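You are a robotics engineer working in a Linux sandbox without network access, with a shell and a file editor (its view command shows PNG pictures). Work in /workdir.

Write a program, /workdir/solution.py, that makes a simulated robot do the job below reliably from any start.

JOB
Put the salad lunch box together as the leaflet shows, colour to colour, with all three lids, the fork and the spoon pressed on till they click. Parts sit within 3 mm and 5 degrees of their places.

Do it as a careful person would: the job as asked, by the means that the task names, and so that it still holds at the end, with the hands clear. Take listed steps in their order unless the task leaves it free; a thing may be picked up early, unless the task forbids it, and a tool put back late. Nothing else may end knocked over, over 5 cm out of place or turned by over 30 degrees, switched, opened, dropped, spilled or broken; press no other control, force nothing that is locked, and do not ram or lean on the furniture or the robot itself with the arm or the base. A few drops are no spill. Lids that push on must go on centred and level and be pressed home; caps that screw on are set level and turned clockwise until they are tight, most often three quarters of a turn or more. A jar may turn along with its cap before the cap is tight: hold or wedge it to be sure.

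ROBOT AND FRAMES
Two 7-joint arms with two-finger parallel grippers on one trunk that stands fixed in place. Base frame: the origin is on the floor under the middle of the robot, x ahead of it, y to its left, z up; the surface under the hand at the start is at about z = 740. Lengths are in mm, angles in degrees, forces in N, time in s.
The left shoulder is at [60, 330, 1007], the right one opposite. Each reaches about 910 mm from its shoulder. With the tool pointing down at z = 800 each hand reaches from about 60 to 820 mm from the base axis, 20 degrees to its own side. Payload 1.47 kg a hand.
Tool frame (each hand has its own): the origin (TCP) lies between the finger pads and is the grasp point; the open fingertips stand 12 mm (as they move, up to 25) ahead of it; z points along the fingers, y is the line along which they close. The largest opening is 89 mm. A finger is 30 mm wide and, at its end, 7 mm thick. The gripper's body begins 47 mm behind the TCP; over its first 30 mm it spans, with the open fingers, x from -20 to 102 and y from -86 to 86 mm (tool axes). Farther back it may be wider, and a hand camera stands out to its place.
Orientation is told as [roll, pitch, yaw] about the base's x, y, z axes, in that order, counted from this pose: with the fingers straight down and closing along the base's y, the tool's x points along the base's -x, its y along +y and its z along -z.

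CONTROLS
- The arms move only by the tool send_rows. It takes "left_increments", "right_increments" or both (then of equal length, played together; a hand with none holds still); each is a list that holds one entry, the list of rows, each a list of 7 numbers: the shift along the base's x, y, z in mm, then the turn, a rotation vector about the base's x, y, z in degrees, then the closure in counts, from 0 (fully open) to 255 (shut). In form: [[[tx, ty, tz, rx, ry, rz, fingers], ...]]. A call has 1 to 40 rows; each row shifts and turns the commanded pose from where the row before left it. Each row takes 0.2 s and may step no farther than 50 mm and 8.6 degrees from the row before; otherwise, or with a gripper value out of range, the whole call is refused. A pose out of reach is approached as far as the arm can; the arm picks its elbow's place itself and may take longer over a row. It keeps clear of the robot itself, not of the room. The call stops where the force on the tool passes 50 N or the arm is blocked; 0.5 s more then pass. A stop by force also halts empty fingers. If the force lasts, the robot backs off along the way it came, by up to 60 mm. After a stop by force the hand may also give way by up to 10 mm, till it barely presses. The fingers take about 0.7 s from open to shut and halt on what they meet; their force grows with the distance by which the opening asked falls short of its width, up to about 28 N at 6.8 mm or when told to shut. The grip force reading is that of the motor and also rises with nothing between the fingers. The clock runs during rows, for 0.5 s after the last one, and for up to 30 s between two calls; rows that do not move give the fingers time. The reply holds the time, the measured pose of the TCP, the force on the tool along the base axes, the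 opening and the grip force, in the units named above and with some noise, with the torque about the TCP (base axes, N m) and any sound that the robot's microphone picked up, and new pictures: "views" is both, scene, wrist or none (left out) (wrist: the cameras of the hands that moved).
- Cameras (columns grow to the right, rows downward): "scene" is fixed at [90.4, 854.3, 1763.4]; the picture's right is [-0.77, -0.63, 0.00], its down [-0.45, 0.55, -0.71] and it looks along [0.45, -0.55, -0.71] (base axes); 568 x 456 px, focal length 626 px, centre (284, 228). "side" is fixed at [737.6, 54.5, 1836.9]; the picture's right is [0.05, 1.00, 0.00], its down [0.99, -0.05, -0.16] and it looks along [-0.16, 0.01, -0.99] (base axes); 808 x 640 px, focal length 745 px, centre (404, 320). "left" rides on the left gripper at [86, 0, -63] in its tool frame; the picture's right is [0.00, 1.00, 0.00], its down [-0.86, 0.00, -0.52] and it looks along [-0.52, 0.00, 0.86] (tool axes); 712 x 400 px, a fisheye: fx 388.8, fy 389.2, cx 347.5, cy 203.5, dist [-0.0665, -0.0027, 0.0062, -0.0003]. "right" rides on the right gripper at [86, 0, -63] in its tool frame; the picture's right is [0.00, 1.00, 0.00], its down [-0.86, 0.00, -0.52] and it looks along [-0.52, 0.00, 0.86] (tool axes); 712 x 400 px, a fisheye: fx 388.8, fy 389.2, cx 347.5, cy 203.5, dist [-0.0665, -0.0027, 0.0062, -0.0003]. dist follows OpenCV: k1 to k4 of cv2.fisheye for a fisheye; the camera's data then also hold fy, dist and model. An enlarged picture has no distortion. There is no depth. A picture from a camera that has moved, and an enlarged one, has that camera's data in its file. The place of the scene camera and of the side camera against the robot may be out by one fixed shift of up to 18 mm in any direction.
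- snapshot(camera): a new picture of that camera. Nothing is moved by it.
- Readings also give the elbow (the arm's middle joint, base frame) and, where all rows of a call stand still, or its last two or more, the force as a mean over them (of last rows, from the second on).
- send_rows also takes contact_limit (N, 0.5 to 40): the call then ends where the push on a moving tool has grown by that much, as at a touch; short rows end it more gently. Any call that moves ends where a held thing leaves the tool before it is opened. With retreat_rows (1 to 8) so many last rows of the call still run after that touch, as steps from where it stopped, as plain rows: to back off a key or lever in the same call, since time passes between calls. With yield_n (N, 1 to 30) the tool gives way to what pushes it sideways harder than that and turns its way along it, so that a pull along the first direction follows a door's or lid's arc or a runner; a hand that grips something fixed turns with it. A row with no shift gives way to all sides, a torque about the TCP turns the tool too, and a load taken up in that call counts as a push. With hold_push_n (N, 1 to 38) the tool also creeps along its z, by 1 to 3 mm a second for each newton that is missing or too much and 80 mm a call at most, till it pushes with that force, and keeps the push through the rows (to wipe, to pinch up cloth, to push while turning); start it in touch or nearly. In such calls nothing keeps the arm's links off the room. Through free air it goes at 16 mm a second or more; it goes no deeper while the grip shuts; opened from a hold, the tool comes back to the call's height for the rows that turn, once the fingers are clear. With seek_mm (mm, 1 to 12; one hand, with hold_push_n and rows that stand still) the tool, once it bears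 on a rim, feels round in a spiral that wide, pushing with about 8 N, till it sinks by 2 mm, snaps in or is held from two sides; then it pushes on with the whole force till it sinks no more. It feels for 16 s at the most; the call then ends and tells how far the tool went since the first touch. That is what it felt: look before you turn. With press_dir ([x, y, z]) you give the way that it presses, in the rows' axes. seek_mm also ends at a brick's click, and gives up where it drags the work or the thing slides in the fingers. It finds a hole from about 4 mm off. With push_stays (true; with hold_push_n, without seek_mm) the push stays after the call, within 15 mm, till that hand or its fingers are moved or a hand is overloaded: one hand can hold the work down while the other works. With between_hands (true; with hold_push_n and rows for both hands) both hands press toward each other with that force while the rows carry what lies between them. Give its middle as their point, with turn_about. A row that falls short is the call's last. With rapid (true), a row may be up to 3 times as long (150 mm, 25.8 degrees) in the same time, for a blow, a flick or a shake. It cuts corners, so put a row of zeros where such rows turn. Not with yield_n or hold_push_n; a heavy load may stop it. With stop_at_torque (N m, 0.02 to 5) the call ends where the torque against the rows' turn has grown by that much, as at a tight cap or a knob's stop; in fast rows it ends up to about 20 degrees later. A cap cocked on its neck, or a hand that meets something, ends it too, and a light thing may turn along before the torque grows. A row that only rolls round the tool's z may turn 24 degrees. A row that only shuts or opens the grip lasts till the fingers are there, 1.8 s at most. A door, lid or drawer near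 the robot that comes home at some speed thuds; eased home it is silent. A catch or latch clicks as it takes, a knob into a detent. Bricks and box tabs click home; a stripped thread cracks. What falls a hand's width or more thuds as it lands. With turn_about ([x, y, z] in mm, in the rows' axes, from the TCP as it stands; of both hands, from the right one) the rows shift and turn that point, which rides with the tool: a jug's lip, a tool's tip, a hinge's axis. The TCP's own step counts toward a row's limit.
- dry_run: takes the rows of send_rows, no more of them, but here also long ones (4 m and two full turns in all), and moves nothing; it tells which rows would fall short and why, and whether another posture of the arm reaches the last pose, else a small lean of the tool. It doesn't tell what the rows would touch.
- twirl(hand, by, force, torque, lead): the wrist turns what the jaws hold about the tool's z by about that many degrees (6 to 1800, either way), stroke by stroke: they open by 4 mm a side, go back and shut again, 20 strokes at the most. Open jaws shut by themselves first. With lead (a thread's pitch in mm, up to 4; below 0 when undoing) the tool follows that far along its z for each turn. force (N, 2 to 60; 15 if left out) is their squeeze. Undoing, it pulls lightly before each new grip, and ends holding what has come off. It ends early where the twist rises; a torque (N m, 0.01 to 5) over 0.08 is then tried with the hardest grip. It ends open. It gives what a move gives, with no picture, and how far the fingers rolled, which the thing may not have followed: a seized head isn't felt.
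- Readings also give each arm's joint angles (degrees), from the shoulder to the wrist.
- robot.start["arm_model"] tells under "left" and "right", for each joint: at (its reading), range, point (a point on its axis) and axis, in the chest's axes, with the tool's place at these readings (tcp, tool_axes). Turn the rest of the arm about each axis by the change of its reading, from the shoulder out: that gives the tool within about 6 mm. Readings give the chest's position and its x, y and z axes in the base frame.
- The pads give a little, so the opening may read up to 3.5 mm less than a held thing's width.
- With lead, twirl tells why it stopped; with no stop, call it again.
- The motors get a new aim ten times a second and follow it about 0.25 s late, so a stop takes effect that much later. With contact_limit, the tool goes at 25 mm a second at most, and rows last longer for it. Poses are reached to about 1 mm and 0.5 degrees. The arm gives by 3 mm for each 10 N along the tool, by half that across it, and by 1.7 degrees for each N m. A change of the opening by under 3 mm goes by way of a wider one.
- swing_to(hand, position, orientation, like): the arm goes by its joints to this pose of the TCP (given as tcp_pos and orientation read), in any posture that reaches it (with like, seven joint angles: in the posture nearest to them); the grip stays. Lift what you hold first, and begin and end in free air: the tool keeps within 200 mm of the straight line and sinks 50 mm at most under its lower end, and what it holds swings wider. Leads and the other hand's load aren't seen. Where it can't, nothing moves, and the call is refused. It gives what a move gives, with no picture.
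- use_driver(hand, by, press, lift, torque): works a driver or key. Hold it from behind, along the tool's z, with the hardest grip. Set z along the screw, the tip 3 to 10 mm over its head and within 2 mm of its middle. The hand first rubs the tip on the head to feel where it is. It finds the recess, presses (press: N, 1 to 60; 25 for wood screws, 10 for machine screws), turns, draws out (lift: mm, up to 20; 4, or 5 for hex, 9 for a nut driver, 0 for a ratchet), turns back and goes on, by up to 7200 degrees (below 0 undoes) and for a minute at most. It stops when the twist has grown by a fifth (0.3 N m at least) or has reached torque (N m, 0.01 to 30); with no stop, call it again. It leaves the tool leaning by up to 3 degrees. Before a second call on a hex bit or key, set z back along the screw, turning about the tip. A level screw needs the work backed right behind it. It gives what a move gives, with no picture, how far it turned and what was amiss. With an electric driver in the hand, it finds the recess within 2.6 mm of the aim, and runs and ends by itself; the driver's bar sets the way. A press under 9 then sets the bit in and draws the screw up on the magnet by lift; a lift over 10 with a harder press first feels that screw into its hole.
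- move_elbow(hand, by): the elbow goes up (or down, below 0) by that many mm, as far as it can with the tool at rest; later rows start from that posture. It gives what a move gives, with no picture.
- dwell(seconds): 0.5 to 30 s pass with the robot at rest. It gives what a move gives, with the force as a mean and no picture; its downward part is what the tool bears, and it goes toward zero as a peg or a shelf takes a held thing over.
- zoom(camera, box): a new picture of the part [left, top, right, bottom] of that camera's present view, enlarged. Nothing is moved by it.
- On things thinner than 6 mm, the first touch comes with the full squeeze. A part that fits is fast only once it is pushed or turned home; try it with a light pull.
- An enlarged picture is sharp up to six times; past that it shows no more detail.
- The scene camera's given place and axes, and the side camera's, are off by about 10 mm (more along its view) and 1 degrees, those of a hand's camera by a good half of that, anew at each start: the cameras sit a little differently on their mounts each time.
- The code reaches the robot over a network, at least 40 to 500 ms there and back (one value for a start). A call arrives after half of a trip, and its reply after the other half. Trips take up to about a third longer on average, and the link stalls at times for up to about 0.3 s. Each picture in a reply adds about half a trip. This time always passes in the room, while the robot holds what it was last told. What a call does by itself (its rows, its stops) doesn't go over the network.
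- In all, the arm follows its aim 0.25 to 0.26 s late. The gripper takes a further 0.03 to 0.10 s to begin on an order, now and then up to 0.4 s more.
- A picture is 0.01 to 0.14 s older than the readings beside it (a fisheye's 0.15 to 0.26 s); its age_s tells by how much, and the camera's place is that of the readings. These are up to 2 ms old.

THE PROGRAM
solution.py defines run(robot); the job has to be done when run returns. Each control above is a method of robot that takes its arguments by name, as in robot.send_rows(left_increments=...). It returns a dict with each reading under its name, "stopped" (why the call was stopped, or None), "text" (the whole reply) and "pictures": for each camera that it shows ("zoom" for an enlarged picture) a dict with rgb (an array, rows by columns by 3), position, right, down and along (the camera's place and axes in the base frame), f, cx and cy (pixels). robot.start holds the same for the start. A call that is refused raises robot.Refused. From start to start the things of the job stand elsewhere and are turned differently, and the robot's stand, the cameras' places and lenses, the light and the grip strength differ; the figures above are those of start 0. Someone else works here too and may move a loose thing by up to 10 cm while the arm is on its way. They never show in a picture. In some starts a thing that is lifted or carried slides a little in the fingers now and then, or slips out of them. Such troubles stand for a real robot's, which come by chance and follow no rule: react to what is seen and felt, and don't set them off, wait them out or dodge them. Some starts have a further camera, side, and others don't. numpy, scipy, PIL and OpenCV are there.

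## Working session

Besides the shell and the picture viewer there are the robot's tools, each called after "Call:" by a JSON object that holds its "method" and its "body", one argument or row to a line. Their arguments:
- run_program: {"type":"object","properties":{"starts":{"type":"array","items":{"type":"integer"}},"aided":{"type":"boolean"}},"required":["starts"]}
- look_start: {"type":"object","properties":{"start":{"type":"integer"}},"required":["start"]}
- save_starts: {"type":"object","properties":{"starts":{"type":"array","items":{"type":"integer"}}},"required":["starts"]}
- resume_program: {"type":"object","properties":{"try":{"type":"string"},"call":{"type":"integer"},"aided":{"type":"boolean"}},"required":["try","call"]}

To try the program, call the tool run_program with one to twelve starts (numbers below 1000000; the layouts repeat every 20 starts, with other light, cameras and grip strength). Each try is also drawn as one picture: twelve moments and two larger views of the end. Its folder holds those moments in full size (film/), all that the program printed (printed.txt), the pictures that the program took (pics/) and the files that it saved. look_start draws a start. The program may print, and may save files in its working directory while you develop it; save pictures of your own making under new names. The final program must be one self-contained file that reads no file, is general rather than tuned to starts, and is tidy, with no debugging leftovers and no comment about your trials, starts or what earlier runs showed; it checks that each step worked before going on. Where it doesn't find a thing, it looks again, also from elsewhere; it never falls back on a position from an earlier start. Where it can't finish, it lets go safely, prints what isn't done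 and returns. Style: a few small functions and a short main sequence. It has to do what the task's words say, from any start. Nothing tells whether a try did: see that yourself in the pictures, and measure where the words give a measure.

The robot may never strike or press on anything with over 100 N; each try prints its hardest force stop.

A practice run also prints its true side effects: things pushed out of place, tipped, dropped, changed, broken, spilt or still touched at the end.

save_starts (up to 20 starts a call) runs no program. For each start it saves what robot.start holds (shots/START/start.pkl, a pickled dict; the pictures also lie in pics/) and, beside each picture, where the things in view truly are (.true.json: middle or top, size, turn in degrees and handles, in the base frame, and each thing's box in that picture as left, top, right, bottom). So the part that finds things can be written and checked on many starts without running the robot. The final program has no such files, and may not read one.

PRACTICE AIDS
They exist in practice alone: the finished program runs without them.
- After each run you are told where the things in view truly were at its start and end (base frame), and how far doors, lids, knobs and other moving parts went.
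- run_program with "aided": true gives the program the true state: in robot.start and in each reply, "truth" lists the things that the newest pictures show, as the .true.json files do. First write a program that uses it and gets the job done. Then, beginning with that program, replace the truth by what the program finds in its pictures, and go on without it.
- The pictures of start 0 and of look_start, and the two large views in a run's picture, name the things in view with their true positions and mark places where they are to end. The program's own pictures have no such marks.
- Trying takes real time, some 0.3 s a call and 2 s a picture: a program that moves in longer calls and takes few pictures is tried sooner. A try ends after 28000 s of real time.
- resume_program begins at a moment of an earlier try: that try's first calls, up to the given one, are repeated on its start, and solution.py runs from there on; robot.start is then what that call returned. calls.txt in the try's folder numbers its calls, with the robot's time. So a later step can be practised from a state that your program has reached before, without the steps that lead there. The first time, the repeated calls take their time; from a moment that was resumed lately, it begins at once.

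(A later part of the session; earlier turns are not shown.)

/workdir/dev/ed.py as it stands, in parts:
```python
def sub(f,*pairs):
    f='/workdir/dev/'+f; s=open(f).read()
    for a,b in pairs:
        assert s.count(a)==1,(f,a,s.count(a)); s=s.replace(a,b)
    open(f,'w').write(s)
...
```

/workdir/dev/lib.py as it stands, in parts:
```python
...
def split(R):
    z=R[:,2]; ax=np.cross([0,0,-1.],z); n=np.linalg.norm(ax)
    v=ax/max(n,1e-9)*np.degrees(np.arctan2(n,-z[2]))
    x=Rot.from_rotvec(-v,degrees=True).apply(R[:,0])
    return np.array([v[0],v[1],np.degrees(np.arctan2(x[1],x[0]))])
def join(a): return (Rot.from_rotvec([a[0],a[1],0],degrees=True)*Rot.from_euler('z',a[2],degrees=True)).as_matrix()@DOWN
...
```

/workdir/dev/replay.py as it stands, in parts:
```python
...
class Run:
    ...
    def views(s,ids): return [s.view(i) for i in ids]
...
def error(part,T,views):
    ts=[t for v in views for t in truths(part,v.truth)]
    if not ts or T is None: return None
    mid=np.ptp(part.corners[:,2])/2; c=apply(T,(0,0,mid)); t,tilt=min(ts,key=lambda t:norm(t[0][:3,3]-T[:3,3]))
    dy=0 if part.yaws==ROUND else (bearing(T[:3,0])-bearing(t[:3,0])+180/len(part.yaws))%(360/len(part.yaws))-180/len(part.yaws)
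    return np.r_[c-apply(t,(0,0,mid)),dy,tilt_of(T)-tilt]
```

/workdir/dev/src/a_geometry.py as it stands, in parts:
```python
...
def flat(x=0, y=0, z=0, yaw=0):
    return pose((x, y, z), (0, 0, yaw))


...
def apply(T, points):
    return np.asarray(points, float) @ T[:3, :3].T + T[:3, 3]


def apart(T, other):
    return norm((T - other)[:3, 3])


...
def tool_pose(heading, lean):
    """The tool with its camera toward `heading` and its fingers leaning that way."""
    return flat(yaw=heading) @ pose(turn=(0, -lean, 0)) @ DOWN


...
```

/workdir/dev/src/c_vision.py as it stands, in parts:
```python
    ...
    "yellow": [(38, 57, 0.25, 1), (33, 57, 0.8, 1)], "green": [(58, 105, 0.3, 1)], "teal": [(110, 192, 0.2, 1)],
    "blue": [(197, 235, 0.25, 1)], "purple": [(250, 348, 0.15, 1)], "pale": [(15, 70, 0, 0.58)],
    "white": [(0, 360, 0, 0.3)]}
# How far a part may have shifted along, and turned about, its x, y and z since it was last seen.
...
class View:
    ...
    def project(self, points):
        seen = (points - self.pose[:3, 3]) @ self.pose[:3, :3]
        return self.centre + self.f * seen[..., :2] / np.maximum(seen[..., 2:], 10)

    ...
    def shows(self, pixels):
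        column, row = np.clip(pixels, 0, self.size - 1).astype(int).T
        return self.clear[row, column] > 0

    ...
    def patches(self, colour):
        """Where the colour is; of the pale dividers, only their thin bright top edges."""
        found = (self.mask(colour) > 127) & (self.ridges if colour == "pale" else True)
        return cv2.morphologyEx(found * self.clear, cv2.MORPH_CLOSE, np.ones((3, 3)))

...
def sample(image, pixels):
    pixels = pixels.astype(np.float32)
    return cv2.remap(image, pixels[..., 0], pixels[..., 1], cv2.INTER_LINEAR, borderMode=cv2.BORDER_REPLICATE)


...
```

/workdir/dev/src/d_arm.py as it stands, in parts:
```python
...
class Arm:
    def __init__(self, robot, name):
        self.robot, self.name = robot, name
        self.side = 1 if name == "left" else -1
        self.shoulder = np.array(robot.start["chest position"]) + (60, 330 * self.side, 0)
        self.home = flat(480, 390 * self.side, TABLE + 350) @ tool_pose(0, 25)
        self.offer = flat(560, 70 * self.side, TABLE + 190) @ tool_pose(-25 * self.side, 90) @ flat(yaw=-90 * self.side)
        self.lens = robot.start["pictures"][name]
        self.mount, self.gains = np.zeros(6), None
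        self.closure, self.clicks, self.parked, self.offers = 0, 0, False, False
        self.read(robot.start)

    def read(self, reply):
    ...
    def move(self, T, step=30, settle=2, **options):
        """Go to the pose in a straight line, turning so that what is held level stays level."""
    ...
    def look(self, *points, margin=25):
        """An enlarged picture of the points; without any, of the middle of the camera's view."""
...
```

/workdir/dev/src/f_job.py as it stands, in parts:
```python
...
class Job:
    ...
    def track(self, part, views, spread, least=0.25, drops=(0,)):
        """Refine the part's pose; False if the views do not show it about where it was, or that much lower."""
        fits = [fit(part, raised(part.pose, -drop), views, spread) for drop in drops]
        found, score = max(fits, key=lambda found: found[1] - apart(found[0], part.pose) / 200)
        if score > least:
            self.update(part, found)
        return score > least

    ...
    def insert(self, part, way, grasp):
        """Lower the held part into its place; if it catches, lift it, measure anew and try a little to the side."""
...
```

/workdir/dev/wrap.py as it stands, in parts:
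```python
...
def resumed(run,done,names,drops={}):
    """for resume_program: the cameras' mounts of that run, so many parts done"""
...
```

```bash
cd /workdir/dev; cat src/f_job.py; cat wrap.py
```

```text
# --------------------------------------------------------------------- job

class Job:
    def __init__(self, robot):
        self.arms = [Arm(robot, "left"), Arm(robot, "right")]
        self.troubles = (Trouble, robot.Refused)
        self.tub, (self.board, self.rail) = make_tub(), make_board()
        self.parts, self.done, self.box_moved = leaflet(self.tub), [], False

    def other(self, arm):
        return self.arms[arm is self.arms[0]]

    def things(self, *but):
        every = self.tub, self.board, self.rail, *self.parts
        return [thing for thing in every if thing not in but and thing.pose is not None]

    def park(self, arm):
        """Put the hand aside, where its camera watches the tub."""
        if self.tub.pose is None:
            arm.swing(arm.home)
        elif not arm.parked:
            watched = self.tub.pose[:3, 3] + (0, 0, TUB_HEIGHT)
            eye = np.clip(watched + (-200, 440 * arm.side, 330), (400, -640, 0), (600, 640, 2000))
            T = tool_pose(bearing(watched - eye), 80)
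            T[:3, 3] = eye - (T @ CAMERA)[:3, 3]
            arm.rise(SWING_HEIGHT)
            arm.swing(T)
            arm.grip(FULL_OPENING)
            arm.parked = True

    def use(self, arm):
        if not self.other(arm).offers:
            self.park(self.other(arm))
        arm.parked = False
        arm.rise(SWING_HEIGHT)

    # ---- looking

    def scan(self):
        """Views of the whole table, for each hand."""
        views = {arm: [] for arm in self.arms}
        for arm in self.arms:
            self.use(arm)
            for y, x in product((80, 260, 440), (480, 660)):
                arm.aim(np.array([x, 50 + y * arm.side, TABLE]), 450, 25)
                views[arm].append(arm.look())
        return views

    def survey(self):
        """Look over the table, set both cameras right on the tub and find the parts."""
        views = self.scan()
        every = sum(views.values(), [])
        found = recognise(self.tub, every, guesses(self.tub, every, TABLE + BOARD_THICKNESS), least=0.05)
        if found is None:
            raise Trouble("the tub is not to be seen")
        self.tub.pose = flat(*found[:3, 3], bearing(found[:3, 0]))
        self.calibrate(views)
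        self.board.pose = self.rail.pose = self.tub.pose
        for part in self.parts:
            self.identify(part, every)

    def calibrate(self, views):
        """Find how the cameras sit on their mounts from views of the tub from all sides."""
        close = {arm: [] for arm in self.arms}
        for arm in self.arms:
            self.use(arm)
            for stance in ((300, 10, 0, 100), (250, 20, 20), (300, 10, 0, -100), (250, 20, -20), (260, 50)):
                arm.aim(self.tub.pose[:3, 3] + (0, 0, 40), *stance)
                close[arm].append(arm.look(self.tub.points))
            self.park(arm)
            close[arm].append(arm.look(self.tub.points, margin=40))
            close[arm] += showing(self.tub, self.tub.pose, views[arm])

        spread = np.array([7, 7, 9, 0.8, 0.8, 0.8] * 2 + [8, 8, 8, 1.5])

        def draw(x):
            for arm, mount in zip(self.arms, np.reshape((x * spread)[:12], (2, 6))):
                arm.mount = mount
                for view in close[arm] + views[arm]:
                    view.remount(mount)
            return drawn(self.tub, self.tub.pose @ flat(*(x * spread)[12:]), sum(close.values(), []), fully=True)

        x, score = adjust(draw, len(spread))
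        draw(x)
        self.tub.pose = self.tub.pose @ flat(*(x * spread)[12:])
        if score < 0.3:
            raise Trouble("the cameras could not be set right")

    def update(self, part, T):
        """Note the part's new pose. What is put together slides on the board as one."""
        box = [self.tub, *self.done]
        if part not in box:
            part.pose = T
            return
        change = inv(part.pose) @ T
        shift = part.pose @ flat(*change[:2, 3], 0, (bearing(change[:, 0]) + 90) % 180 - 90) @ inv(part.pose)
        for piece in box:
            piece.pose = shift @ piece.pose

    def identify(self, part, views):
        """Find the part in the views, on the board or else on top of something."""
        alike = [thing for thing in self.things(part) if thing.blocks[0].colour == part.blocks[0].colour]
        for height, shape in product((0, 30, 65), filter(None, (part, part.plate))):
            found = recognise(shape, views, guesses(shape, views, self.board.pose[2, 3] + height), alike)
            if found is not None:
                self.update(part, levelled(shape, found) @ (FALLEN if shape is part.plate else flat()))
                return True
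        return False

    def track(self, part, views, spread, least=0.25, drops=(0,)):
        """Refine the part's pose; False if the views do not show it about where it was, or that much lower."""
        fits = [fit(part, raised(part.pose, -drop), views, spread) for drop in drops]
        found, score = max(fits, key=lambda found: found[1] - apart(found[0], part.pose) / 200)
        if score > least:
            self.update(part, found)
        return score > least

    def inspect(self, part, distance=330, sway=20, margin=110):
        """Three views of the place where the part is thought to be."""
        spot = part.points.mean(0)
        arm = min(self.arms, key=lambda arm: (arm.offers, norm(spot - arm.shoulder) + 150 * arm.parked))
        self.use(arm)
        views = []
        for stance in ((30 + 0.75 * sway, 0), (30 - 0.75 * sway, sway), (30 - 0.75 * sway, -sway)):
            arm.aim(spot, distance, *stance)
            views.append(arm.look(part.points, margin=margin))
        return views

    def search(self, part):
        """Look for the part where it was last seen, then all over the table."""
        if part.pose is None or not self.identify(part, self.inspect(part)):
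            if not (self.identify(part, sum(self.scan().values(), [])) and self.identify(part, self.inspect(part))):
                raise Trouble(f"the {part.name} is not to be seen")

    def locate_in_place(self, part):
        """Measure the part against its base; False if it is not about at its place."""
        part.pose = part.place
        views = self.inspect(part, distance=280, sway=14, margin=70)
        if not self.track(part, views, IN_ITS_PLACE, least=0.3):
            return False
        part.pose = levelled(part, part.pose)
        self.track(part.base, views, ON_THE_BOARD)
        return True

    # ---- handling

    def hover(self, arm, T):
        """Bring the hand high above the pose."""
        self.use(arm)
        above = [raised(T, z - T[2, 3]) for z in np.arange(max(SWING_HEIGHT, T[2, 3] + 80), CARRY_HEIGHT + 19, -10)]
        arm.swing(next((T for T in above if arm.reaches(T)), above[-1]))

    def pick(self, part, way):
        """Take the part up. Gives the tool's pose in the part's frame."""
        arm = way.arm
        self.hover(arm, part.pose @ way.offset @ way.grasp)
        arm.grip(FULL_OPENING)
        self.check_lies(part, arm)
        way = way_to_pick(part, part.pose, way, self.things(part)) or way
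        part.pose = part.pose @ way.offset
        arm.grip(way.opening)
        arm.move(raised(part.pose @ way.grasp, max(CARRY_HEIGHT - part.pose[2, 3], 40)))
        arm.move(raised(part.pose @ way.grasp, 30), step=5, contact_limit=5)
        if not arm.stopped:
            self.check_lies(part, arm)
            arm.align(raised(part.pose @ way.grasp, 28), within=0.8)
            arm.move(part.pose @ way.grasp, step=3, contact_limit=4)
        T = part.pose @ way.grasp
        if arm.pose[2, 3] > T[2, 3] + 3:
            part.blocked += (way.grasp,)
            raise Trouble(f"the hand met something above the {part.name}")
        if part.thin:
            arm.grip(part.width + part.play)
            arm.sink(T[2, 3] - 10, 0.6, 1.5)
        arm.grip(0)
        self.check_hold(part, arm)
        grasp = way.grasp @ pose((inv(T) @ arm.pose)[:3, 3] * (1, 0, 1))
        part.pose = arm.pose @ inv(grasp)
        if self.other(arm).offers:
            self.withdraw(self.other(arm))
        arm.rise(arm.pose[2, 3] + CARRY_HEIGHT - part.points[:, 2].min())
        self.check_hold(part, arm)
        return grasp

    def check_lies(self, part, arm):
        if not self.track(part, [arm.look(part.points)], IN_ITS_STAND if part.plate else WHERE_IT_LAY):
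            raise Trouble(f"the {part.name} is no longer where it was")

    def check_hold(self, part, arm):
        if not arm.holds(part):
            raise Trouble(f"the {part.name} is not in the hand")

    def carry(self, part, arm, grasp, to):
        """Bring the held part over that pose."""
        T = raised(to, CARRY_HEIGHT - to[2, 3]) @ grasp
        arm.move(T, settle=4)
        if not arm.stopped and (apart(T, arm.pose) > 15 or norm(turn_of(T @ inv(arm.pose))) > 4):
            arm.rise(SWING_HEIGHT)
            arm.swing(raised(T, 20))
            arm.move(T, settle=4)
        part.pose = arm.pose @ inv(grasp)
        if not arm.holds(part):
            part.pose[2, 3] = self.board.pose[2, 3]
        self.check_hold(part, arm)

    def let_go(self, part, arm):
        arm.grip(max(part.width, arm.opening) + part.play)
        arm.rise(SWING_HEIGHT)

    def set_down(self, part, arm, grasp, spot):
        self.carry(part, arm, grasp, spot)
        arm.move(raised(spot, 20) @ grasp, step=5, contact_limit=4)
        if not arm.stopped:
            arm.align(raised(spot, 20) @ grasp)
            arm.sink((spot @ grasp)[2, 3] - 6, 2, 3)
        part.pose = spot

    def measure_held(self, part, arm):
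        """Look at the held part and its base with both hands. Gives the tool's pose in the part's frame."""
        views = [eye.look(part.points, part.base.points) for eye in (arm, self.other(arm))]
        for piece in finger_pieces(arm.opening):
            views[1].hide(apply(arm.pose, piece))
        if not self.track(part, views, IN_THE_HAND, drops=range(0, np.ptp(part.band), 6)):
            raise Trouble(f"the {part.name} has shifted in the hand")
        for view in views:
            view.hide(apply(part.pose, part.blocks[0].corners))
        if not self.track(part.base, views, ON_THE_BOARD, least=0.18):
            self.box_moved = True
            raise Trouble(f"the {part.base.name} is no longer where it was")
        return inv(part.pose) @ arm.pose

    def insert(self, part, way, grasp):
        """Lower the held part into its place; if it catches, lift it, measure anew and try a little to the side."""
        arm = way.arm
        for nudge in ((0, 0), (0, 0), (1.3, 0), (-1.3, 0), (0, 1), (0, -1), (2.6, 0), (-2.6, 0)):
            self.carry(part, arm, grasp, part.place @ way.offset)
            grasp = self.measure_held(part, arm)
            way = best_way(arm, part, grasp, [part.place], self.things(part), [way.opening], part.slack,
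                           [bearing(way.offset[:3, 0])]) or way
            T = part.place @ flat(*nudge) @ way.offset @ grasp
            arm.move(raised(T, CARRY_HEIGHT - part.place[2, 3]), step=10)
            arm.move(raised(T, part.entry + 3), step=5, contact_limit=4)
            if not arm.stopped:
                arm.align(raised(T, part.entry + 3))
                part.pose = arm.pose @ inv(grasp)
                self.check_hold(part, arm)
                if arm.sink(T[2, 3] - 1, 2, 5) < 4.5:
                    return
            arm.rise(T[2, 3] + CARRY_HEIGHT - part.place[2, 3])
        raise Trouble(f"the {part.name} does not go in")

    def transfer(self, part, plan):
        """Take the part to its place. If it does not go in, put it back."""
        arm, clicks, origin = plan.pick.arm, plan.pick.arm.clicks, None
        try:
            grasp = self.pick(part, plan.pick)
            origin = part.pose if part.pose[2, 3] < CARRY_HEIGHT else part.place
            self.insert(part, plan.put, grasp)
            if part.clicks and arm.clicks == clicks:
                arm.press(12)
        except self.troubles:
            if origin is not None and arm.holds(part):
                self.set_down(part, arm, grasp, origin)
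            raise
        finally:
            self.let_go(part, arm)
            part.clicked = arm.clicks > clicks

    def withdraw(self, arm):
        """Give up what the hand holds out, and get out of the way."""
        arm.grip(arm.opening + 12)
        arm.move(arm.pose @ flat(z=-60), step=10)
        arm.move(flat(0, 150 * arm.side, 40) @ arm.pose)
        arm.offers = False
        self.park(arm)

    def hand_over(self, part, way, puts):
        """Take up a fallen divider by its edges and hold it out upright, for the other hand to put it in."""
        plate, giver, grasp = part.plate, way.arm, None
        try:
            grasp = self.pick(plate, way)
            giver.rise(SWING_HEIGHT + 50)
            giver.swing(raised(giver.offer, 50))
            giver.move(giver.offer)
            giver.offers = True
            held = giver.pose @ inv(grasp)
            part.pose = flat(*held[:3, 3] - (0, 0, plate.width / 2), bearing(held[:3, 0]))
            self.check_hold(plate, giver)
            seen = recognise(part, self.inspect(part, 260, 14, 40), [part.pose])
            puts = [put for put in puts if put.arm is not giver]
            plan = seen is not None and best_plan(part, seen, puts, [make_hand(giver.pose)])
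            if not plan:
                raise Trouble(f"the other hand cannot take the {part.name}")
            part.pose = seen
            self.transfer(part, plan)
        finally:
            giver.offers = False
            if grasp is not None and giver.holds(plate):
                self.hover(giver, plate.pose @ grasp)
                self.set_down(plate, giver, grasp, plate.pose)
            if not giver.parked:
                self.let_go(plate, giver)

    def recover(self, part, puts):
        """Put a fallen divider in, or else slide it to where it can be gripped. Tells whether it is in its place."""
        plate = part.plate
        plate.pose, part.pose = part.pose @ inv(FALLEN), None
        offers = [Way(3 * cost, arm, grasp, flat(), 0) for (cost, grasp), arm in product(grasps(plate), self.arms)
                  if any(put.arm is not arm for put in puts)]
        plan = self.plan(plate, offers)
        if not plan:
            self.slide_clear(plate, offers)
            return False
        self.hand_over(part, plan.pick, puts)
        return self.secure(part)

    def set_aside(self, part, puts):
        """Set the part on a free spot before the board from where it can be put in. False if there is none."""
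        things = self.things(part)
        front = apply(self.board.pose, (-235 - np.ptp(part.corners[:, 1]) / 2, 0, -BOARD_THICKNESS))
        spots = [flat(*front + (0, y, 0), bearing(part.place[:3, 0])) for y in range(-400, 401, 50)]
        for spot in sorted(spots, key=lambda spot: apart(spot, part.pose)):
            if gaps(part, spot, self.things(part, self.board)).min() > 20 and best_plan(part, spot, puts, things):
                plan = best_plan(part, part.pose, ways_to_put(self.arms, part, [spot], things), things)
                if plan:
                    try:
                        self.set_down(part, plan.put.arm, self.pick(part, plan.pick), spot @ plan.put.offset)
                    finally:
                        self.let_go(part, plan.put.arm)
                    return True
        return False

    def slide_clear(self, part, puts):
        """Slide the part over even ground to where there is room to grip it."""
        others, options = self.things(part, self.board), []
        least = np.minimum(gaps(part, part.pose, others) - 0.5, 15)
        for heading in np.radians(ROUND):
            step = 10 * np.array([np.cos(heading), np.sin(heading)])
            for count in range(1, 14):
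                T = flat(*count * step) @ part.pose
                ahead = (flat(*2 * step) @ T)[None, :3, 3]
                if abs(self.board.distance(ahead)) > 6 or any(gaps(part, T, others) < least):
                    break
                plan = count in (4, 7, 10, 13) and best_plan(part, T, puts, self.things(part))
                if plan:
                    options.append((plan.cost + count, *count * step))
        if not options:
            raise Trouble(f"there is no way to take the {part.name}")
        self.push(part, 5, min(options)[1:])

    def push(self, part, force, slide=(0, 0)):
        """With the shut fingers, press on the part's top and slide it that far. Gives how much too high it was felt."""
        top = flat(*apply(part.pose, (*part.spots[0][:2], part.band[1])))
        way = cheapest(ways_to_put(self.arms, TOUCH, [top, flat(*slide) @ top], self.things(part)))
        if way is None:
            raise Trouble(f"there is no room to press the {part.name}")
        arm, clicks, T = way.arm, way.arm.clicks, top @ way.offset @ way.grasp
        self.hover(arm, T)
        arm.grip(0)
        arm.move(raised(T, 20), step=5, contact_limit=5)
        if not arm.stopped:
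            arm.align(raised(T, 20), within=0.8)
            if arm.sink(T[2, 3] - 6, 1.5, 2) > 1:
                arm.press(force, slide)
        above = arm.pose[2, 3] - T[2, 3]
        arm.rise(SWING_HEIGHT)
        part.clicked |= arm.clicks > clicks
        part.pose = flat(*slide) @ part.pose
        return above

    def secure(self, part):
        """Check a part that was let go at its place, and push it home if need be. Tells whether it is."""
        if part.plate:
            part.pose = part.place
            return any(abs(self.push(part, force)) < 2.5 for force in (4, 12))
        for pushes in range(4):
            if not self.locate_in_place(part):
                return False
            aside, above, turned = misfit(part)
            if aside < 2.3 and above < 1.5 and turned < 4 and (part.clicked or not part.clicks or pushes > 1):
                return True
            if aside > 10 or turned > 15 or part.rolls or pushes == 3:
                return False
            if part.clicks:
                self.push(part, 20)
            else:
                self.push(part, 4, (part.place - part.pose)[:2, 3])

    def plan(self, part, puts):
        return None if part.pose is None else best_plan(part, part.pose, puts, self.things(part))

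    def choose_twin(self, part, puts):
        """Of two like parts, begin with one that can be gripped."""
        for twin in self.things(part, *self.done):
            if twin.name == part.name and self.plan(twin, puts) and not self.plan(part, puts):
                part.pose, twin.pose = twin.pose, part.pose

    def attempt(self, part):
        """Put the part in, or else bring it to where it can be taken better. Tells whether it is in its place."""
        if self.box_moved:
            self.search(part.base)
            self.box_moved = False
        puts = ways_to_put(self.arms, part, [part.place], self.things(part), part.slack)
        self.choose_twin(part, puts)
        self.search(part)
        if part.fallen:
            return self.recover(part, puts)
        plan = self.plan(part, puts)
        if plan:
            self.transfer(part, plan)
            return self.secure(part)
        if not part.plate and not self.set_aside(part, puts):
            self.slide_clear(part, puts)
        return False

    def install(self, part):
        for _ in range(8):
            try:
                if self.attempt(part):
                    self.done.append(part)
                    return
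            except self.troubles as trouble:
                print(trouble)
        raise Trouble(f"the {part.name} is not in its place")


def run(robot):
    job = Job(robot)
    try:
        job.survey()
        for part in job.parts:
            job.install(part)
    except job.troubles as trouble:
        print(f"Stopped: {trouble}. Not done:", ", ".join(part.name for part in job.parts if part not in job.done))
    for arm in job.arms:
        with suppress(*job.troubles):
            job.park(arm)

"""runs the sources with logging of every fit against the truth"""
exec(open('/workdir/dev/load.py').read())
from proxy import Proxy
import traceback,shutil
REC=dict(views=[],fits=[]); ROB=[None]; DEPTH=[0]
def hook(owner,name):
    def deco(f):
        old=owner[name] if isinstance(owner,dict) else getattr(owner,name)
        new=lambda *a,**k:f(old,*a,**k)
        owner.__setitem__(name,new) if isinstance(owner,dict) else setattr(owner,name,new)
    return deco
@hook(Arm,'look')
def _(old,arm,*a,**k):
    v=old(arm,*a,**k); v.id=len(REC['views']); r=ROB[0]; v.truth=r.last.get('truth'); pic=dict(r.last['pictures']['zoom']); del pic['rgb']
    REC['views'].append(dict(call=r.n,cam=arm.name,pic=pic,truth=v.truth,tool=arm.pose,opening=arm.opening,gains=arm.gains)); return v
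def err(part,T,views):
    ts=[t for v in views for t in truths(part,v.truth)]
    if not ts or T is None: return ''
    if part.blocks[0].colour=='white': return 'PLATE '+str([(t['centre'],t['yaw'],t['tilt']) for t in views[0].truth if t['name']==part.name])
    mid=np.ptp(part.corners[:,2])/2; c=apply(T,(0,0,mid)); t,tilt=min(ts,key=lambda t:norm(t[0][:3,3]-T[:3,3]))
    dy=0 if part.yaws==ROUND else (bearing(T[:3,0])-bearing(t[:3,0])+180/len(part.yaws))%(360/len(part.yaws))-180/len(part.yaws)
    return f"err {(c-apply(t,(0,0,mid))).round(1)} yaw {dy:.1f} tilt {tilt_of(T):.1f}/{tilt}"
FITS=[]
@hook(globals(),'fit')
def _(old,*a,**k):
    r=old(*a,**k); FITS.append(r); return r
@hook(Job,'track')
def _(old,job,part,views,spread,*a,**k):
    T=part.pose; FITS.clear(); ok=old(job,part,views,spread,*a,**k); F,s=max(FITS,key=lambda f:f[1]-apart(f[0],T)/200)
    REC['fits'].append(dict(name=part.name,T=T,F=F,views=[v.id for v in views],spread=spread,score=s,kind=next((k for k,v in globals().items() if v is spread),None)))
    print(f" fit{len(REC['fits'])-1} {part.name} v{[v.id for v in views]} s={s:.2f} d={show(inv(T)@F).round(1)}",err(part,F,views))
    return ok
@hook(globals(),'recognise')
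def _(old,part,views,*a,**k):
    DEPTH[0]+=1; t=time.process_time(); F=old(part,views,*a,**k); DEPTH[0]-=1
    REC['fits'].append(dict(name=part.name,T=None,F=F,views=[v.id for v in views]))
    print(f" rec{len(REC['fits'])-1} {part.name}",None if F is None else show(F).round(0),err(part,F,views),f"{time.process_time()-t:.1f}s"); return F
@hook(Job,'calibrate')
def _(old,job,*a):
    try: old(job,*a)
    finally: REC['mount']={a.name:a.mount for a in job.arms}; print(' cal',job.arms[0].mount,job.arms[1].mount,show(job.tub.pose))
@hook(Job,'transfer')
def _(old,job,part,p):
    print(f"== {part.name} {p.put.arm.name} cost {p.cost:.0f} lean {180-tilt_of(p.put.grasp):.0f} put {show(p.put.offset)[2:].round(0)}"); return old(job,part,p)
@hook(Job,'set_down')
def _(old,job,part,arm,grasp,spot):
    print(f"== set down {part.name} {arm.name} lean {180-tilt_of(grasp):.0f}",show(spot).round(0)); return old(job,part,arm,grasp,spot)
@hook(Job,'push')
def _(old,job,part,force,slide=(0,0)):
    print(f"== push {part.name}",force,np.round(slide,1)); r=old(job,part,force,slide); print('MISFIT felt',[round(float(r),1)]); return r
@hook(globals(),'misfit')
def _(old,part):
    r=old(part); print("MISFIT",part.name,np.round(r,1),part.clicked); return r
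def main(robot,body=None):
    ROB[0]=r=Proxy(robot); shutil.copytree('/workdir/dev/src','src',dirs_exist_ok=True)
    try: (body or run)(r)
    except BaseException: traceback.print_exc(file=sys.stdout)
    finally: pickle.dump(REC,open('rec.pkl','wb'))

def true_pose(part,near=None):
    ts=truths(part,sum([v['truth'] or [] for v in REC['views'][::-1]],[])+ROB[0].start['truth'])
    return ts[0][0] if near is None else min(ts,key=lambda t:norm(t[0][:3,3]-near[:3,3]))[0]

DROPS={}
@hook(Job,'carry')
def _(old,job,part,arm,grasp,to):
    """practice only: let go on the way, to try the recovery"""
    if DROPS.get(part.name) and part.blocks[0].colour!='white':
        share=DROPS[part.name].pop(0); T=raised(to,CARRY_HEIGHT-to[2,3])@grasp
        shift=np.array(share) if isinstance(share,tuple) else (T-arm.pose)[:3,3]*share
        arm.move(flat(*shift)@arm.pose,settle=0); arm.grip(arm.opening+8); arm.grip(0); print('== DROPPED',part.name,share)
        part.pose=arm.pose@inv(grasp); part.pose[2,3]=job.board.pose[2,3]; job.check_hold(part,arm)
    return old(job,part,arm,grasp,to)
def only(names,drops):
    def body(r):
        DROPS.update(drops); job=Job(r); job.survey()
        for part in job.parts:
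            if any(n in part.name for n in names):
                try: job.install(part)
                except Trouble as e: print(e)
    return lambda robot:main(robot,body)
def resumed(run,done,names,drops={}):
    """for resume_program: the cameras' mounts of that run, so many parts done"""
    def body(r):
        DROPS.update(drops); r.start=dict(r.start); r.start['pictures']={n:r.snapshot(camera=n)['pictures'][n] for n in ('left','right')}
        old=pickle.load(open(f'/workdir/runs/{run}/rec.pkl','rb')); job=Job(r); REC['mount']=old['mount']
        for a in job.arms:
            a.mount=old['mount'][a.name]; a.gains=next(v['gains'] for v in old['views'] if v['cam']==a.name)
        tubs=[f['F'] for f in old['fits'] if f['name']=='tub' and f.get('score',0)>.4]
        t=tubs[-1] if tubs else next(T for v in old['views'] for T,_ in truths(job.tub,v['truth']))@flat(z=-.2)
        job.tub.pose=job.board.pose=job.rail.pose=t
        for i,p in enumerate(job.parts):
            p.pose=p.place if i<done else old['fits'][i+1]['F']
        job.done=job.parts[:done]
        for part in job.parts[done:]:
            if any(n in part.name for n in names):
                try: job.install(part)
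                except Trouble as e: print(e)
    return lambda robot:main(robot,body)
```

```bash
cd /workdir/dev; cat replay.py; cat ed.py; cat margins.py; cat load.py; cat odd.sh brief.sh
```

```text
exec(open('/workdir/dev/load.py').read())
import json,re
class Run:
    def __init__(s,name):
        s.dir='/workdir/runs/'+name; s.rec=pickle.load(open(s.dir+'/rec.pkl','rb'))
        s.files=sorted(glob.glob(s.dir+'/pics/*_zoom*.png'),key=lambda f:[int(x) for x in re.findall(r'\d+',f.split('/')[-1])]); s.cache={}
    def view(s,i):
        if i not in s.cache:
            r=s.rec['views'][i]; pic=dict(r['pic'])
            pic['rgb']=cv2.imdecode(r['png'],1) if 'png' in r else cv2.imread(s.files[i])[...,::-1]
            v=View(pic,s.position(r),s.rec['mount'][r['cam']][:6],r['gains']); [v.hide(apply(r['tool'],q)) for q in finger_pieces(r['opening'])]; v.truth=r['truth']; v.id=i; v.tool=r['tool']; v.opening=r['opening']; v.cam=r['cam']; s.cache[i]=v
        return s.cache[i]
    def position(s,r):
        first=[v for v in s.rec['views'] if v['cam']==r['cam']][:4]
        return r['pic']['position']-np.mean([v['pic']['position']-(v['tool']@CAMERA)[:3,3] for v in first],axis=0)
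    def views(s,ids): return [s.view(i) for i in ids]
TUB=make_tub(); PARTS={p.name:p for p in [TUB]+leaflet(TUB)}
def error(part,T,views):
    ts=[t for v in views for t in truths(part,v.truth)]
    if not ts or T is None: return None
    mid=np.ptp(part.corners[:,2])/2; c=apply(T,(0,0,mid)); t,tilt=min(ts,key=lambda t:norm(t[0][:3,3]-T[:3,3]))
    dy=0 if part.yaws==ROUND else (bearing(T[:3,0])-bearing(t[:3,0])+180/len(part.yaws))%(360/len(part.yaws))-180/len(part.yaws)
    return np.r_[c-apply(t,(0,0,mid)),dy,tilt_of(T)-tilt]
def sub(f,*pairs):
    f='/workdir/dev/'+f; s=open(f).read()
    for a,b in pairs:
        assert s.count(a)==1,(f,a,s.count(a)); s=s.replace(a,b)
    open(f,'w').write(s)
def between(f,a,b,new):
    f='/workdir/dev/'+f; s=open(f).read(); i=s.index(a); j=s.index(b,i+1) if b else len(s); open(f,'w').write(s[:i]+new+s[j:])
exec(open('/workdir/dev/replay.py').read())
import os; exec(os.environ.get('X',''))
for name in sys.argv[1].split(','):
 p=PARTS[name]; O=[]
 for d in sorted(glob.glob('/workdir/runs/'+sys.argv[2])):
  r=Run(d.split('/')[-1])
  for k,f in enumerate(r.rec['fits']):
    if f['T'] is None and f['name']==p.name and f['F'] is not None:
        vs=r.views(f['views']); S=[(s,error(p,T,vs)) for s,T in sightings(p,vs,guesses(p,vs,752))]
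        S=[(s,e) for s,e in S if e is not None and norm(e[:3])<25]
        O.append((max([float(s) for s,e in S if abs(e[3])<90]+[0]),max([float(s) for s,e in S if abs(e[3])>90]+[0])))
 O=np.array(O); print(name,len(O),'right min',np.sort(O[:,0])[:4],'margins',np.sort(O[:,0]-O[:,1])[:8],'median',np.median(O[:,0]-O[:,1]).round(2))
import glob,pickle,sys,time
for f in sorted(glob.glob('/workdir/dev/src/*.py')): exec(compile(open(f).read(),f,'exec'))
np.set_printoptions(suppress=True,linewidth=200,precision=2)
def show(T): return np.r_[T[:3,3],Rotation.from_matrix(T[:3,:3]).as_euler('xyz',degrees=True)].round(2)
def over(v,items,size=None,crop=True):
    im=np.ascontiguousarray(np.clip(v.rgb[...,::-1]*1.2,0,255).astype(np.uint8)); P=[]
    for part,T in items:
        for _,c,q in drawn(part,T,[v]): w,n=outline(v,q); P.append(w@q)
    P=np.vstack(P); lo=np.zeros(2); h=im.shape[0]
    if crop and len(P):
        h=min(h,max(np.ptp(P,axis=0))+30); lo=(P.min(0)+P.max(0))/2-h/2
    k=(size or 712)/h; im=cv2.warpAffine(im,np.array([[k,0,-lo[0]*k],[0,k,-lo[1]*k]]),(size or 712,)*2,flags=cv2.INTER_CUBIC)
    for p in (P-lo)*k: cv2.circle(im,(int(round(p[0])),int(round(p[1]))),1,(255,255,255),-1)
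    return im
def sheet(ims,cols,out='/tmp/m.png'):
    ims=list(ims)
    while len(ims)%cols: ims.append(ims[0]*0)
    cv2.imwrite(out,np.vstack([np.hstack(ims[i:i+cols]) for i in range(0,len(ims),cols)]))
TN={'tub':'lunch tub','box lid':'lunch box lid','spoon':'lunch spoon','fork':'lunch fork'}
def truths(part,things):
    o=[]
    for t in things or []:
        if t['name']==TN.get(part.name,part.name):
            c=t['centre']; T=flat(c[0],c[1],t['foot_top_z'][0] if t['tilt']==0 else c[2]-t['size'][2]/2,t['yaw'])
            if 'divider' in part.name or part.name=='tub': T=T@flat(yaw=90)
            if part.name=='long divider': T=T@flat(y=3)
            o.append((T,t['tilt']))
    return o
#!/bin/bash
# only what is out of the ordinary
./brief.sh "$@" | grep -v -E '^ rec0 tub|^ fit[0-9]+ tub .* s=0\.(2|3)|^== (freezer|drain|crouton pot|dressing pot).*->\[ ?[01]\.[0-9]? .* False$|^== .*->\[ ?[01]\.[0-9]? .* True$|^== push .* divider 4 \[0 0\]  ->\[-?0|^$|^ fit[0-9]+ fork .*s=0\.[3-9]|^ fit[0-9]+ long divider v\[[0-9]+\] .* err \[ ?-?0\.[0-9]? +-?[012]\.'
#!/bin/bash
# plan lines, troubles and only the fits that are off
for d in "$@"; do echo "--- $d"; python3 - $d/out.txt <<'PY'
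import sys,re
last=None; n=0; line=''
for l in open(sys.argv[1]):
    l=l.rstrip()
    if l.startswith('   #'):
        m=re.search(r'(REFUSED.*|left the tool|thud|blocked|passed|short|slid)',l)
        if not m: continue
        l='   #'+l.split()[1]+' '+l[m.start():][:50]
    elif l.startswith((' fit',' rec')):
        m=re.search(r'err \[(.*?)\] yaw (\S+) tilt (\S+)/(\S+)',l); s=re.search(r's=(\S+)',l)
        if m:
            e=[abs(float(x)) for x in m[1].split()]
            if max(e)<1.6 and abs(float(m[2]))<1.6 and abs(float(m[3])-float(m[4]))<4 and (not s or float(s[1])>.33): continue
        elif s and float(s[1])>.33: continue
        l=re.sub(r' +',' ',l)
    elif l.startswith(' cal'): continue
    elif l.startswith('=='): l=re.sub(r' +',' ',l).replace(' stage None','')
    elif l.startswith('MISFIT'): l='  ->'+re.sub(r' +',' ',l[l.index('['):])
    if l==last: continue
    last=l; print(l[:170],end='') if l.startswith('  ->') else print('\n'+l[:170],end='')
print()
PY
done
```

```bash
cd /workdir/dev; cat > tmpa.py <<'EOF'
from ed import *
sub('src/c_vision.py',('''"blue": [(197, 235, 0.25, 1)], "purple": [(250, 348, 0.15, 1)], "pale": [(15, 70, 0, 0.58)],
    "white": [(0, 360, 0, 0.3)]}''','''"blue": [(197, 235, 0.25, 1)], "purple": [(250, 348, 0.15, 1)], "pale": [(15, 70, 0, 0.58), (0, 360, 0, 0.2)],
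    "white": [(0, 360, 0, 0.3)]}'''))
sub('src/d_arm.py',('flat(560, 70 * self.side, TABLE + 190) @ tool_pose(-25 * self.side, 90)','flat(540, 20 * self.side, TABLE + 190) @ tool_pose(-92 * self.side, 90)'))
sub('src/f_job.py',('''        arm.move(arm.pose @ flat(z=-60), step=10)
        arm.move(flat(0, 150 * arm.side, 40) @ arm.pose)
''','''        arm.move(arm.pose @ flat(z=-100), step=10)
'''))
EOF
python3 tmpa.py
cat > tmpb.py <<'EOF'
exec(open('/workdir/dev/replay.py').read())
from collections import defaultdict
from multiprocessing import Pool
def vis(part,T,v):
    o=[]
    b=part.blocks[0]
    px=v.project(apply(T,b.top(1.2))); 
    px=np.vstack([np.linspace(a,c,5)[:-1] for a,c in zip(px,np.roll(px,-1,0))])
    sh=v.shows(px)
    return (sample(v.patches(b.colour),px[None])[0][sh].mean() if sh.any() else -1), sh.mean()
def one(d):
    r=Run(d.split('/')[-1]); O=[]
    for k,f in enumerate(r.rec['fits']):
        if f.get('kind') in('WHERE_IT_LAY','IN_ITS_STAND'):
            p=PARTS[f['name']]; vs=r.views(f['views']); e=error(p,f['F'],vs)
            O.append((f['name'],d[-11:],k,f['score'],99 if e is None else norm(e[:3]),*vis(p,f['F'],vs[0]),apart(f['T'],f['F'])))
    return O
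O=sum(Pool(6).map(one,sorted(glob.glob('/workdir/runs/01[4-9]_*'))),[])
for n in PARTS:
    g=[o for o in O if o[0]==n and o[4]<5]; b=[o for o in O if o[0]==n and o[4]>=5]
    if g: print(n,len(g),'score',np.sort([o[3] for o in g])[:3],'fill',np.sort([o[5] for o in g])[:5],'moved',np.sort([o[7] for o in g])[-3:])
    for o in b: print('     BAD',o[1],o[2],np.array(o[3:]))
EOF
time python3 tmpb.py; nproc
```

```text
freezer pack 72 score [0.41 0.42 0.43] fill [0.72 0.76 0.76 0.76 0.76] moved [0.76 0.8  0.8 ]
     BAD 015_start33 15 [ 0.04 64.76  0.26  1.    3.04]
     BAD 016_start58 23 [ 0.04 61.48  0.26  1.    7.28]
drain grid 34 score [0.66 0.68 0.7 ] fill [0.98 0.99 0.99 0.99 0.99] moved [0.65 0.69 0.95]
crouton pot 38 score [0.55 0.56 0.56] fill [1. 1. 1. 1. 1.] moved [0.51 0.61 0.75]
dressing pot 34 score [0.5  0.5  0.52] fill [0.85 0.99 1.   1.   1.  ] moved [0.54 0.59 0.83]
crouton lid 32 score [0.53 0.54 0.59] fill [1. 1. 1. 1. 1.] moved [0.67 0.68 0.81]
dressing lid 33 score [0.38 0.55 0.55] fill [0.6  0.88 0.94 0.94 0.99] moved [0.64 0.72 0.78]
     BAD 016_start50 57 [ 0.02 90.93  0.    1.    1.82]
long divider 44 score [0.39 0.39 0.42] fill [0.   0.   0.   0.07 0.07] moved [2.29 2.41 4.43]
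     BAD /015_start2 63 [0.5  8.56 0.54 1.   8.6 ]
     BAD /015_start2 64 [0.51 7.75 0.07 0.56 0.87]
     BAD 019_start62 2 [ 0.8  28.49  0.    0.56  0.43]
     BAD 019_start62 3 [ 0.73 28.41  0.    0.48  0.15]
     BAD 019_start62 8 [ 0.77 28.12  0.    0.56  0.47]
     BAD 019_start62 9 [ 0.41 73.64  0.    0.48 13.06]
     BAD 019_start62 13 [ 0.81 28.22  0.    0.56  0.76]
     BAD 019_start62 14 [ 0.79 28.45  0.    0.44  0.36]
     BAD 019_start62 18 [ 0.81 28.57  0.    0.56  0.72]
     BAD 019_start62 19 [ 0.79 28.57  0.    0.44  0.44]
short divider 38 score [0.42 0.47 0.59] fill [0.   0.02 0.04 0.29 0.35] moved [0.91 1.07 1.23]
box lid 37 score [0.38 0.39 0.46] fill [0.73 0.77 0.83 0.88 0.94] moved [0.57 0.68 0.8 ]
     BAD 016_start49 79 [ 0.04 86.19  0.    1.    1.22]
spoon 26 score [0.39 0.43 0.44] fill [0.77 0.79 0.92 0.96 0.98] moved [0.77 0.8  1.54]
fork 26 score [0.3  0.31 0.37] fill [0.56 0.69 0.77 0.81 0.81] moved [0.75 0.79 0.86]
2
real	0m17.229s
user	0m26.791s
sys	0m2.965s
```

```bash
cd /workdir/dev; cat > tmpa.py <<'EOF'
from ed import *
sub('src/f_job.py',('''        if not self.track(part, [arm.look(part.points)], IN_ITS_STAND if part.plate else WHERE_IT_LAY):
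''','''        before, spread = part.pose, IN_ITS_STAND if part.plate else WHERE_IT_LAY
        if not self.track(part, [arm.look(part.points)], spread) or apart(before, part.pose) > 6:
'''))
EOF
python3 tmpa.py; tail -5 ../runs/018_start69/calls.txt | cut -c1-200; tail -12 ../runs/018_start69/out.txt | cut -c1-200
cat > ../solution.py <<'EOF'
import sys; sys.path.insert(0,'/workdir/dev')
from wrap import *
run=resumed('018_start69',0,['short divider'])
EOF
```

```text
185 301.8 s send_rows
186 301.9 s zoom
187 303.9 s swing_to
188 304.9 s send_rows
189 305.0 s zoom
           ~~~~~~~~~~~~^^^^^^^^^^^^
  File "/workdir/dev/src/f_job.py", line 307, in recover
    plan = best_plan(plate, plate.pose, offers, things)
  File "/workdir/dev/src/e_plan.py", line 84, in best_plan
    pick = way_to_pick(part, at, put, things)
  File "/workdir/dev/src/e_plan.py", line 75, in way_to_pick
    across = max(0, -put.arm.side * (at[1, 3] - part.place[1, 3]) - 100)
                                                ^^^^^^^^^^
  File "/workdir/dev/src/b_parts.py", line 85, in place
    return self.base.pose @ self.goal
           ^^^^^^^^^^^^^^
AttributeError: 'NoneType' object has no attribute 'pose'
```

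```bash
cd /workdir/dev; cat > tmpa.py <<'EOF'
from ed import *
sub('wrap.py',('def resumed(run,done,names,drops={}):','def resumed(run,done,names,drops={},placed=()):'),
('''        job.done=job.parts[:done]
''','''        job.done=job.parts[:done]
        for p in job.parts:
            if p.name in placed: p.pose=p.place; job.done.append(p)
'''))
EOF
python3 tmpa.py
cat > ../solution.py <<'EOF'
import sys; sys.path.insert(0,'/workdir/dev')
from wrap import *
run=resumed('018_start69',0,['short divider'],placed=['long divider'])
EOF
```

```text
(no output)
```

Call:
{"method": "resume_program", "body": {
  "try": "018_start69",
  "call": 188,
  "aided": true
}}

```text
start 69: the program ran to its end; ended at 427 s after 78 calls; force stops 0; side effects: none; picture: runs/020_start69/film.png
truly, at the start (base frame, mm): freezer pack middle [752.0, 182.0, 761.0], turned 0.0 degrees; freezer pack middle [752.0, 264.0, 761.0], turned 0.0 degrees; drain grid middle [526.0, 324.0, 765.0], turned -10.0 degrees; long divider middle [729.0, -150.0, 778.0], turned -90.0 degrees; short divider middle [717.0, 377.0, 778.0], turned 0.0 degrees; dressing pot middle [660.0, 323.0, 774.0], turned 177.0 degrees; crouton pot middle [724.0, -208.0, 774.0], turned -60.0 degrees; dressing lid middle [478.0, 184.0, 753.0], turned 163.0 degrees; crouton lid middle [435.0, -39.0, 747.0], turned 140.0 degrees; lunch box lid middle [697.0, -390.0, 767.0], turned 12.0 degrees; lunch fork middle [529.0, 49.0, 764.0], turned -90.0 degrees; lunch spoon middle [529.0, -131.0, 764.0], turned -90.0 degrees; lunch board middle [667.0, 12.0, 759.0], turned -90.0 degrees; lunch tub middle [727.0, 12.0, 785.0], turned -90.0 degrees
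truly, at the end (base frame, mm): freezer pack middle [752.0, 182.0, 761.0], turned 0.0 degrees; freezer pack middle [752.0, 264.0, 761.0], turned 0.0 degrees; drain grid middle [528.0, 323.0, 765.0], turned -10.0 degrees; long divider middle [727.0, -17.0, 782.0], turned -90.0 degrees; short divider middle [727.0, -55.0, 782.0], turned 180.0 degrees; dressing pot middle [660.0, 320.0, 774.0], turned 175.0 degrees; crouton pot middle [724.0, -208.0, 774.0], turned -60.0 degrees; dressing lid middle [478.0, 184.0, 753.0], turned 163.0 degrees; crouton lid middle [435.0, -39.0, 747.0], turned 140.0 degrees; lunch box lid middle [697.0, -390.0, 767.0], turned 12.0 degrees; lunch fork middle [529.0, 49.0, 764.0], turned -90.0 degrees; lunch spoon middle [529.0, -131.0, 764.0], turned -90.0 degrees; lunch tub middle [727.0, 12.0, 785.0], turned -90.0 degrees; lunch board middle [667.0, 12.0, 759.0], turned -90.0 degrees; lunch leaflet middle [944.0, -10.0, 873.0], turned -90.0 degrees; red striped towel middle [655.0, 631.0, 759.0], its own corners [[630.0, 719.0, 753.0], [564.0, 599.0, 741.0], [642.0, 523.0, 742.0], [828.0, 671.0, 742.0]], 31% lying open
```

```bash
cd /workdir/dev; ./brief.sh ../runs/020_start69
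```

```text
--- ../runs/020_start69

 rec0 short divider None 0.2s
 rec1 short divider [610. 320. 754. 2. -1. 93.] PLATE [([610.0, 319.0, 755.0], -10.0, 87)] 0.3s
 rec4 short divider [494. 13. 904. 8. -0. -12.] err [ 0.2 3.5 -0.5] yaw 0.2 tilt 8.1/0 0.3s
== short divider right cost 17 lean 20 put [0. 0. 0. 0.]
 fit5 short divider v[8] s=0.48 d=[ 0. 0.4 -0.1 0. -0. 0.1] err [ 0.3 3.8 -0.6] yaw 0.3 tilt 8.1/0
 fit6 short divider v[9] s=0.33 d=[ 0. -0.8 -0. -0. -0. -0.1] err [ 0.1 3.1 -0.7] yaw 0.2 tilt 8.1/0
== push short divider 4 [0 0]  ->[-0.9]
```

View /workdir/runs/020_start69/film.png

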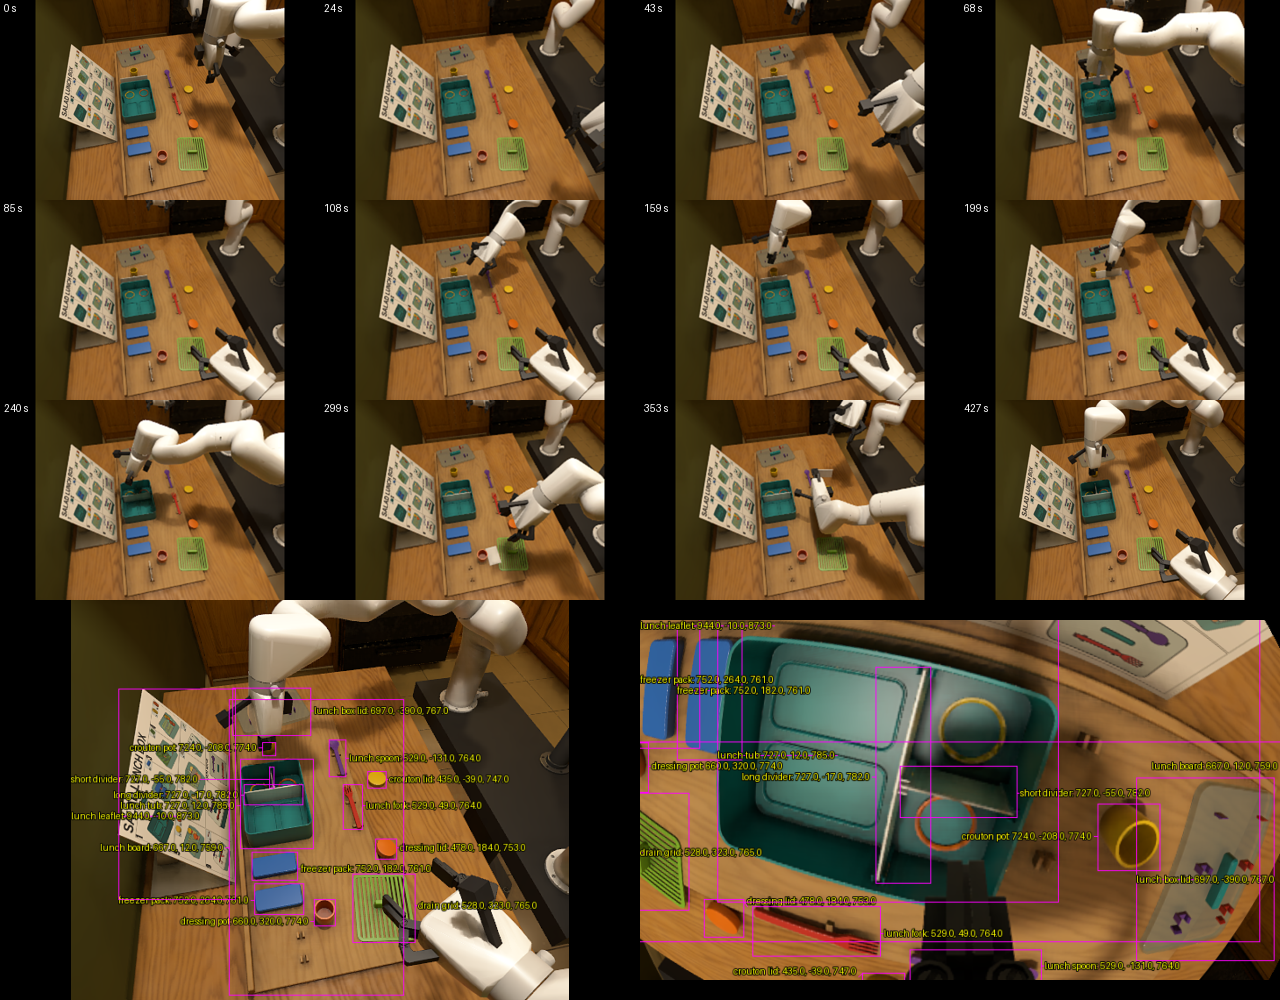

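```bash
cd /workdir/dev; ls ../runs/020_start69 ../runs/020_start69/film | head -40; cat > build.sh <<'EOF'
#!/bin/bash
cd /workdir/dev; python3 - <<'PY'
import glob
open('/workdir/solution.py','w').write('\n\n\n'.join(open(f).read().strip('\n') for f in sorted(glob.glob('src/*.py')))+'\n')
PY
python3 -m py_compile ../solution.py; wc ../solution.py; awk 'length>120{print FILENAME": "FNR": "length}' src/*.py; python3 -m pyflakes ../solution.py 2>/dev/null
EOF
cat > stub.sh <<'EOF'
#!/bin/bash
printf "import sys; sys.path.insert(0,'/workdir/dev')\nfrom wrap import main as run\n" > /workdir/solution.py
EOF
chmod +x build.sh stub.sh; ./build.sh; cat proxy.py
```

```text
../runs/020_start69:
calls.txt
film
film.png
out.txt
pics
printed.txt
rec.pkl
solution.py
src

../runs/020_start69/film:
00_0s.png
01_24s.png
02_43s.png
03_68s.png
04_85s.png
05_108s.png
06_159s.png
07_199s.png
08_240s.png
09_299s.png
10_353s.png
11_427s.png
 1209  6855 55782 ../solution.py
src/d_arm.py: 21: 121
src/d_arm.py: 96: 121
src/d_arm.py: 97: 125
import sys,pickle,numpy as np,time,cv2
class Proxy:
    """logs every call; keeps the newest truth"""
    def __init__(s,robot,quiet=True):
        s._r=robot; s.start=robot.start; s.Refused=robot.Refused; s.truth=robot.start.get('truth'); s.n=0; s.log=[]; s.last=dict(robot.start)
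        s.f=open('out.txt','w',buffering=1); s.stdout=sys.stdout
        if quiet: sys.stdout=s.f
        np.set_printoptions(suppress=True,linewidth=200,precision=2)
    def __getattr__(s,k):
        fn=getattr(s._r,k)
        def call(**a):
            s.n+=1
            try: r=fn(**a)
            except s.Refused as e:
                print('   #',s.n,k,'REFUSED',e,file=s.f); raise
            if r.get('truth'): s.truth=r['truth']
            s.last.update(r)
            if k in('send_rows','swing_to','dwell'):
                h=a.get('hand') or ('left' if 'left_increments' in a else 'right')
                extra=[l for l in r['text'].split('\n') if not l.startswith(('t:','left_','right_','chest','truth','left joints','right joints')) and l.strip()]
                o={x:y for x,y in a.items() if x not in('left_increments','right_increments','hand','position','orientation','like')}
                print('   #',s.n,k[:4],h[0],r['t'],r[h+'_tcp_pos'],r[h+'_orientation'],'F',r.get(h+'_mean force',r[h+'_contact_force']),'M',r[h+'_ft_torque'],'w',r[h+'_width'],r[h+'_grasp_force'],'q',[round(q) for q in r[h+'_joint angles']],o or '',' | '.join(extra).replace('the force on the tool changed by as much as was asked; the commanded pose now lies on the row\'s line, as far along as the tool got','LIMIT')[:300],file=s.f)
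            return r
        return call
```

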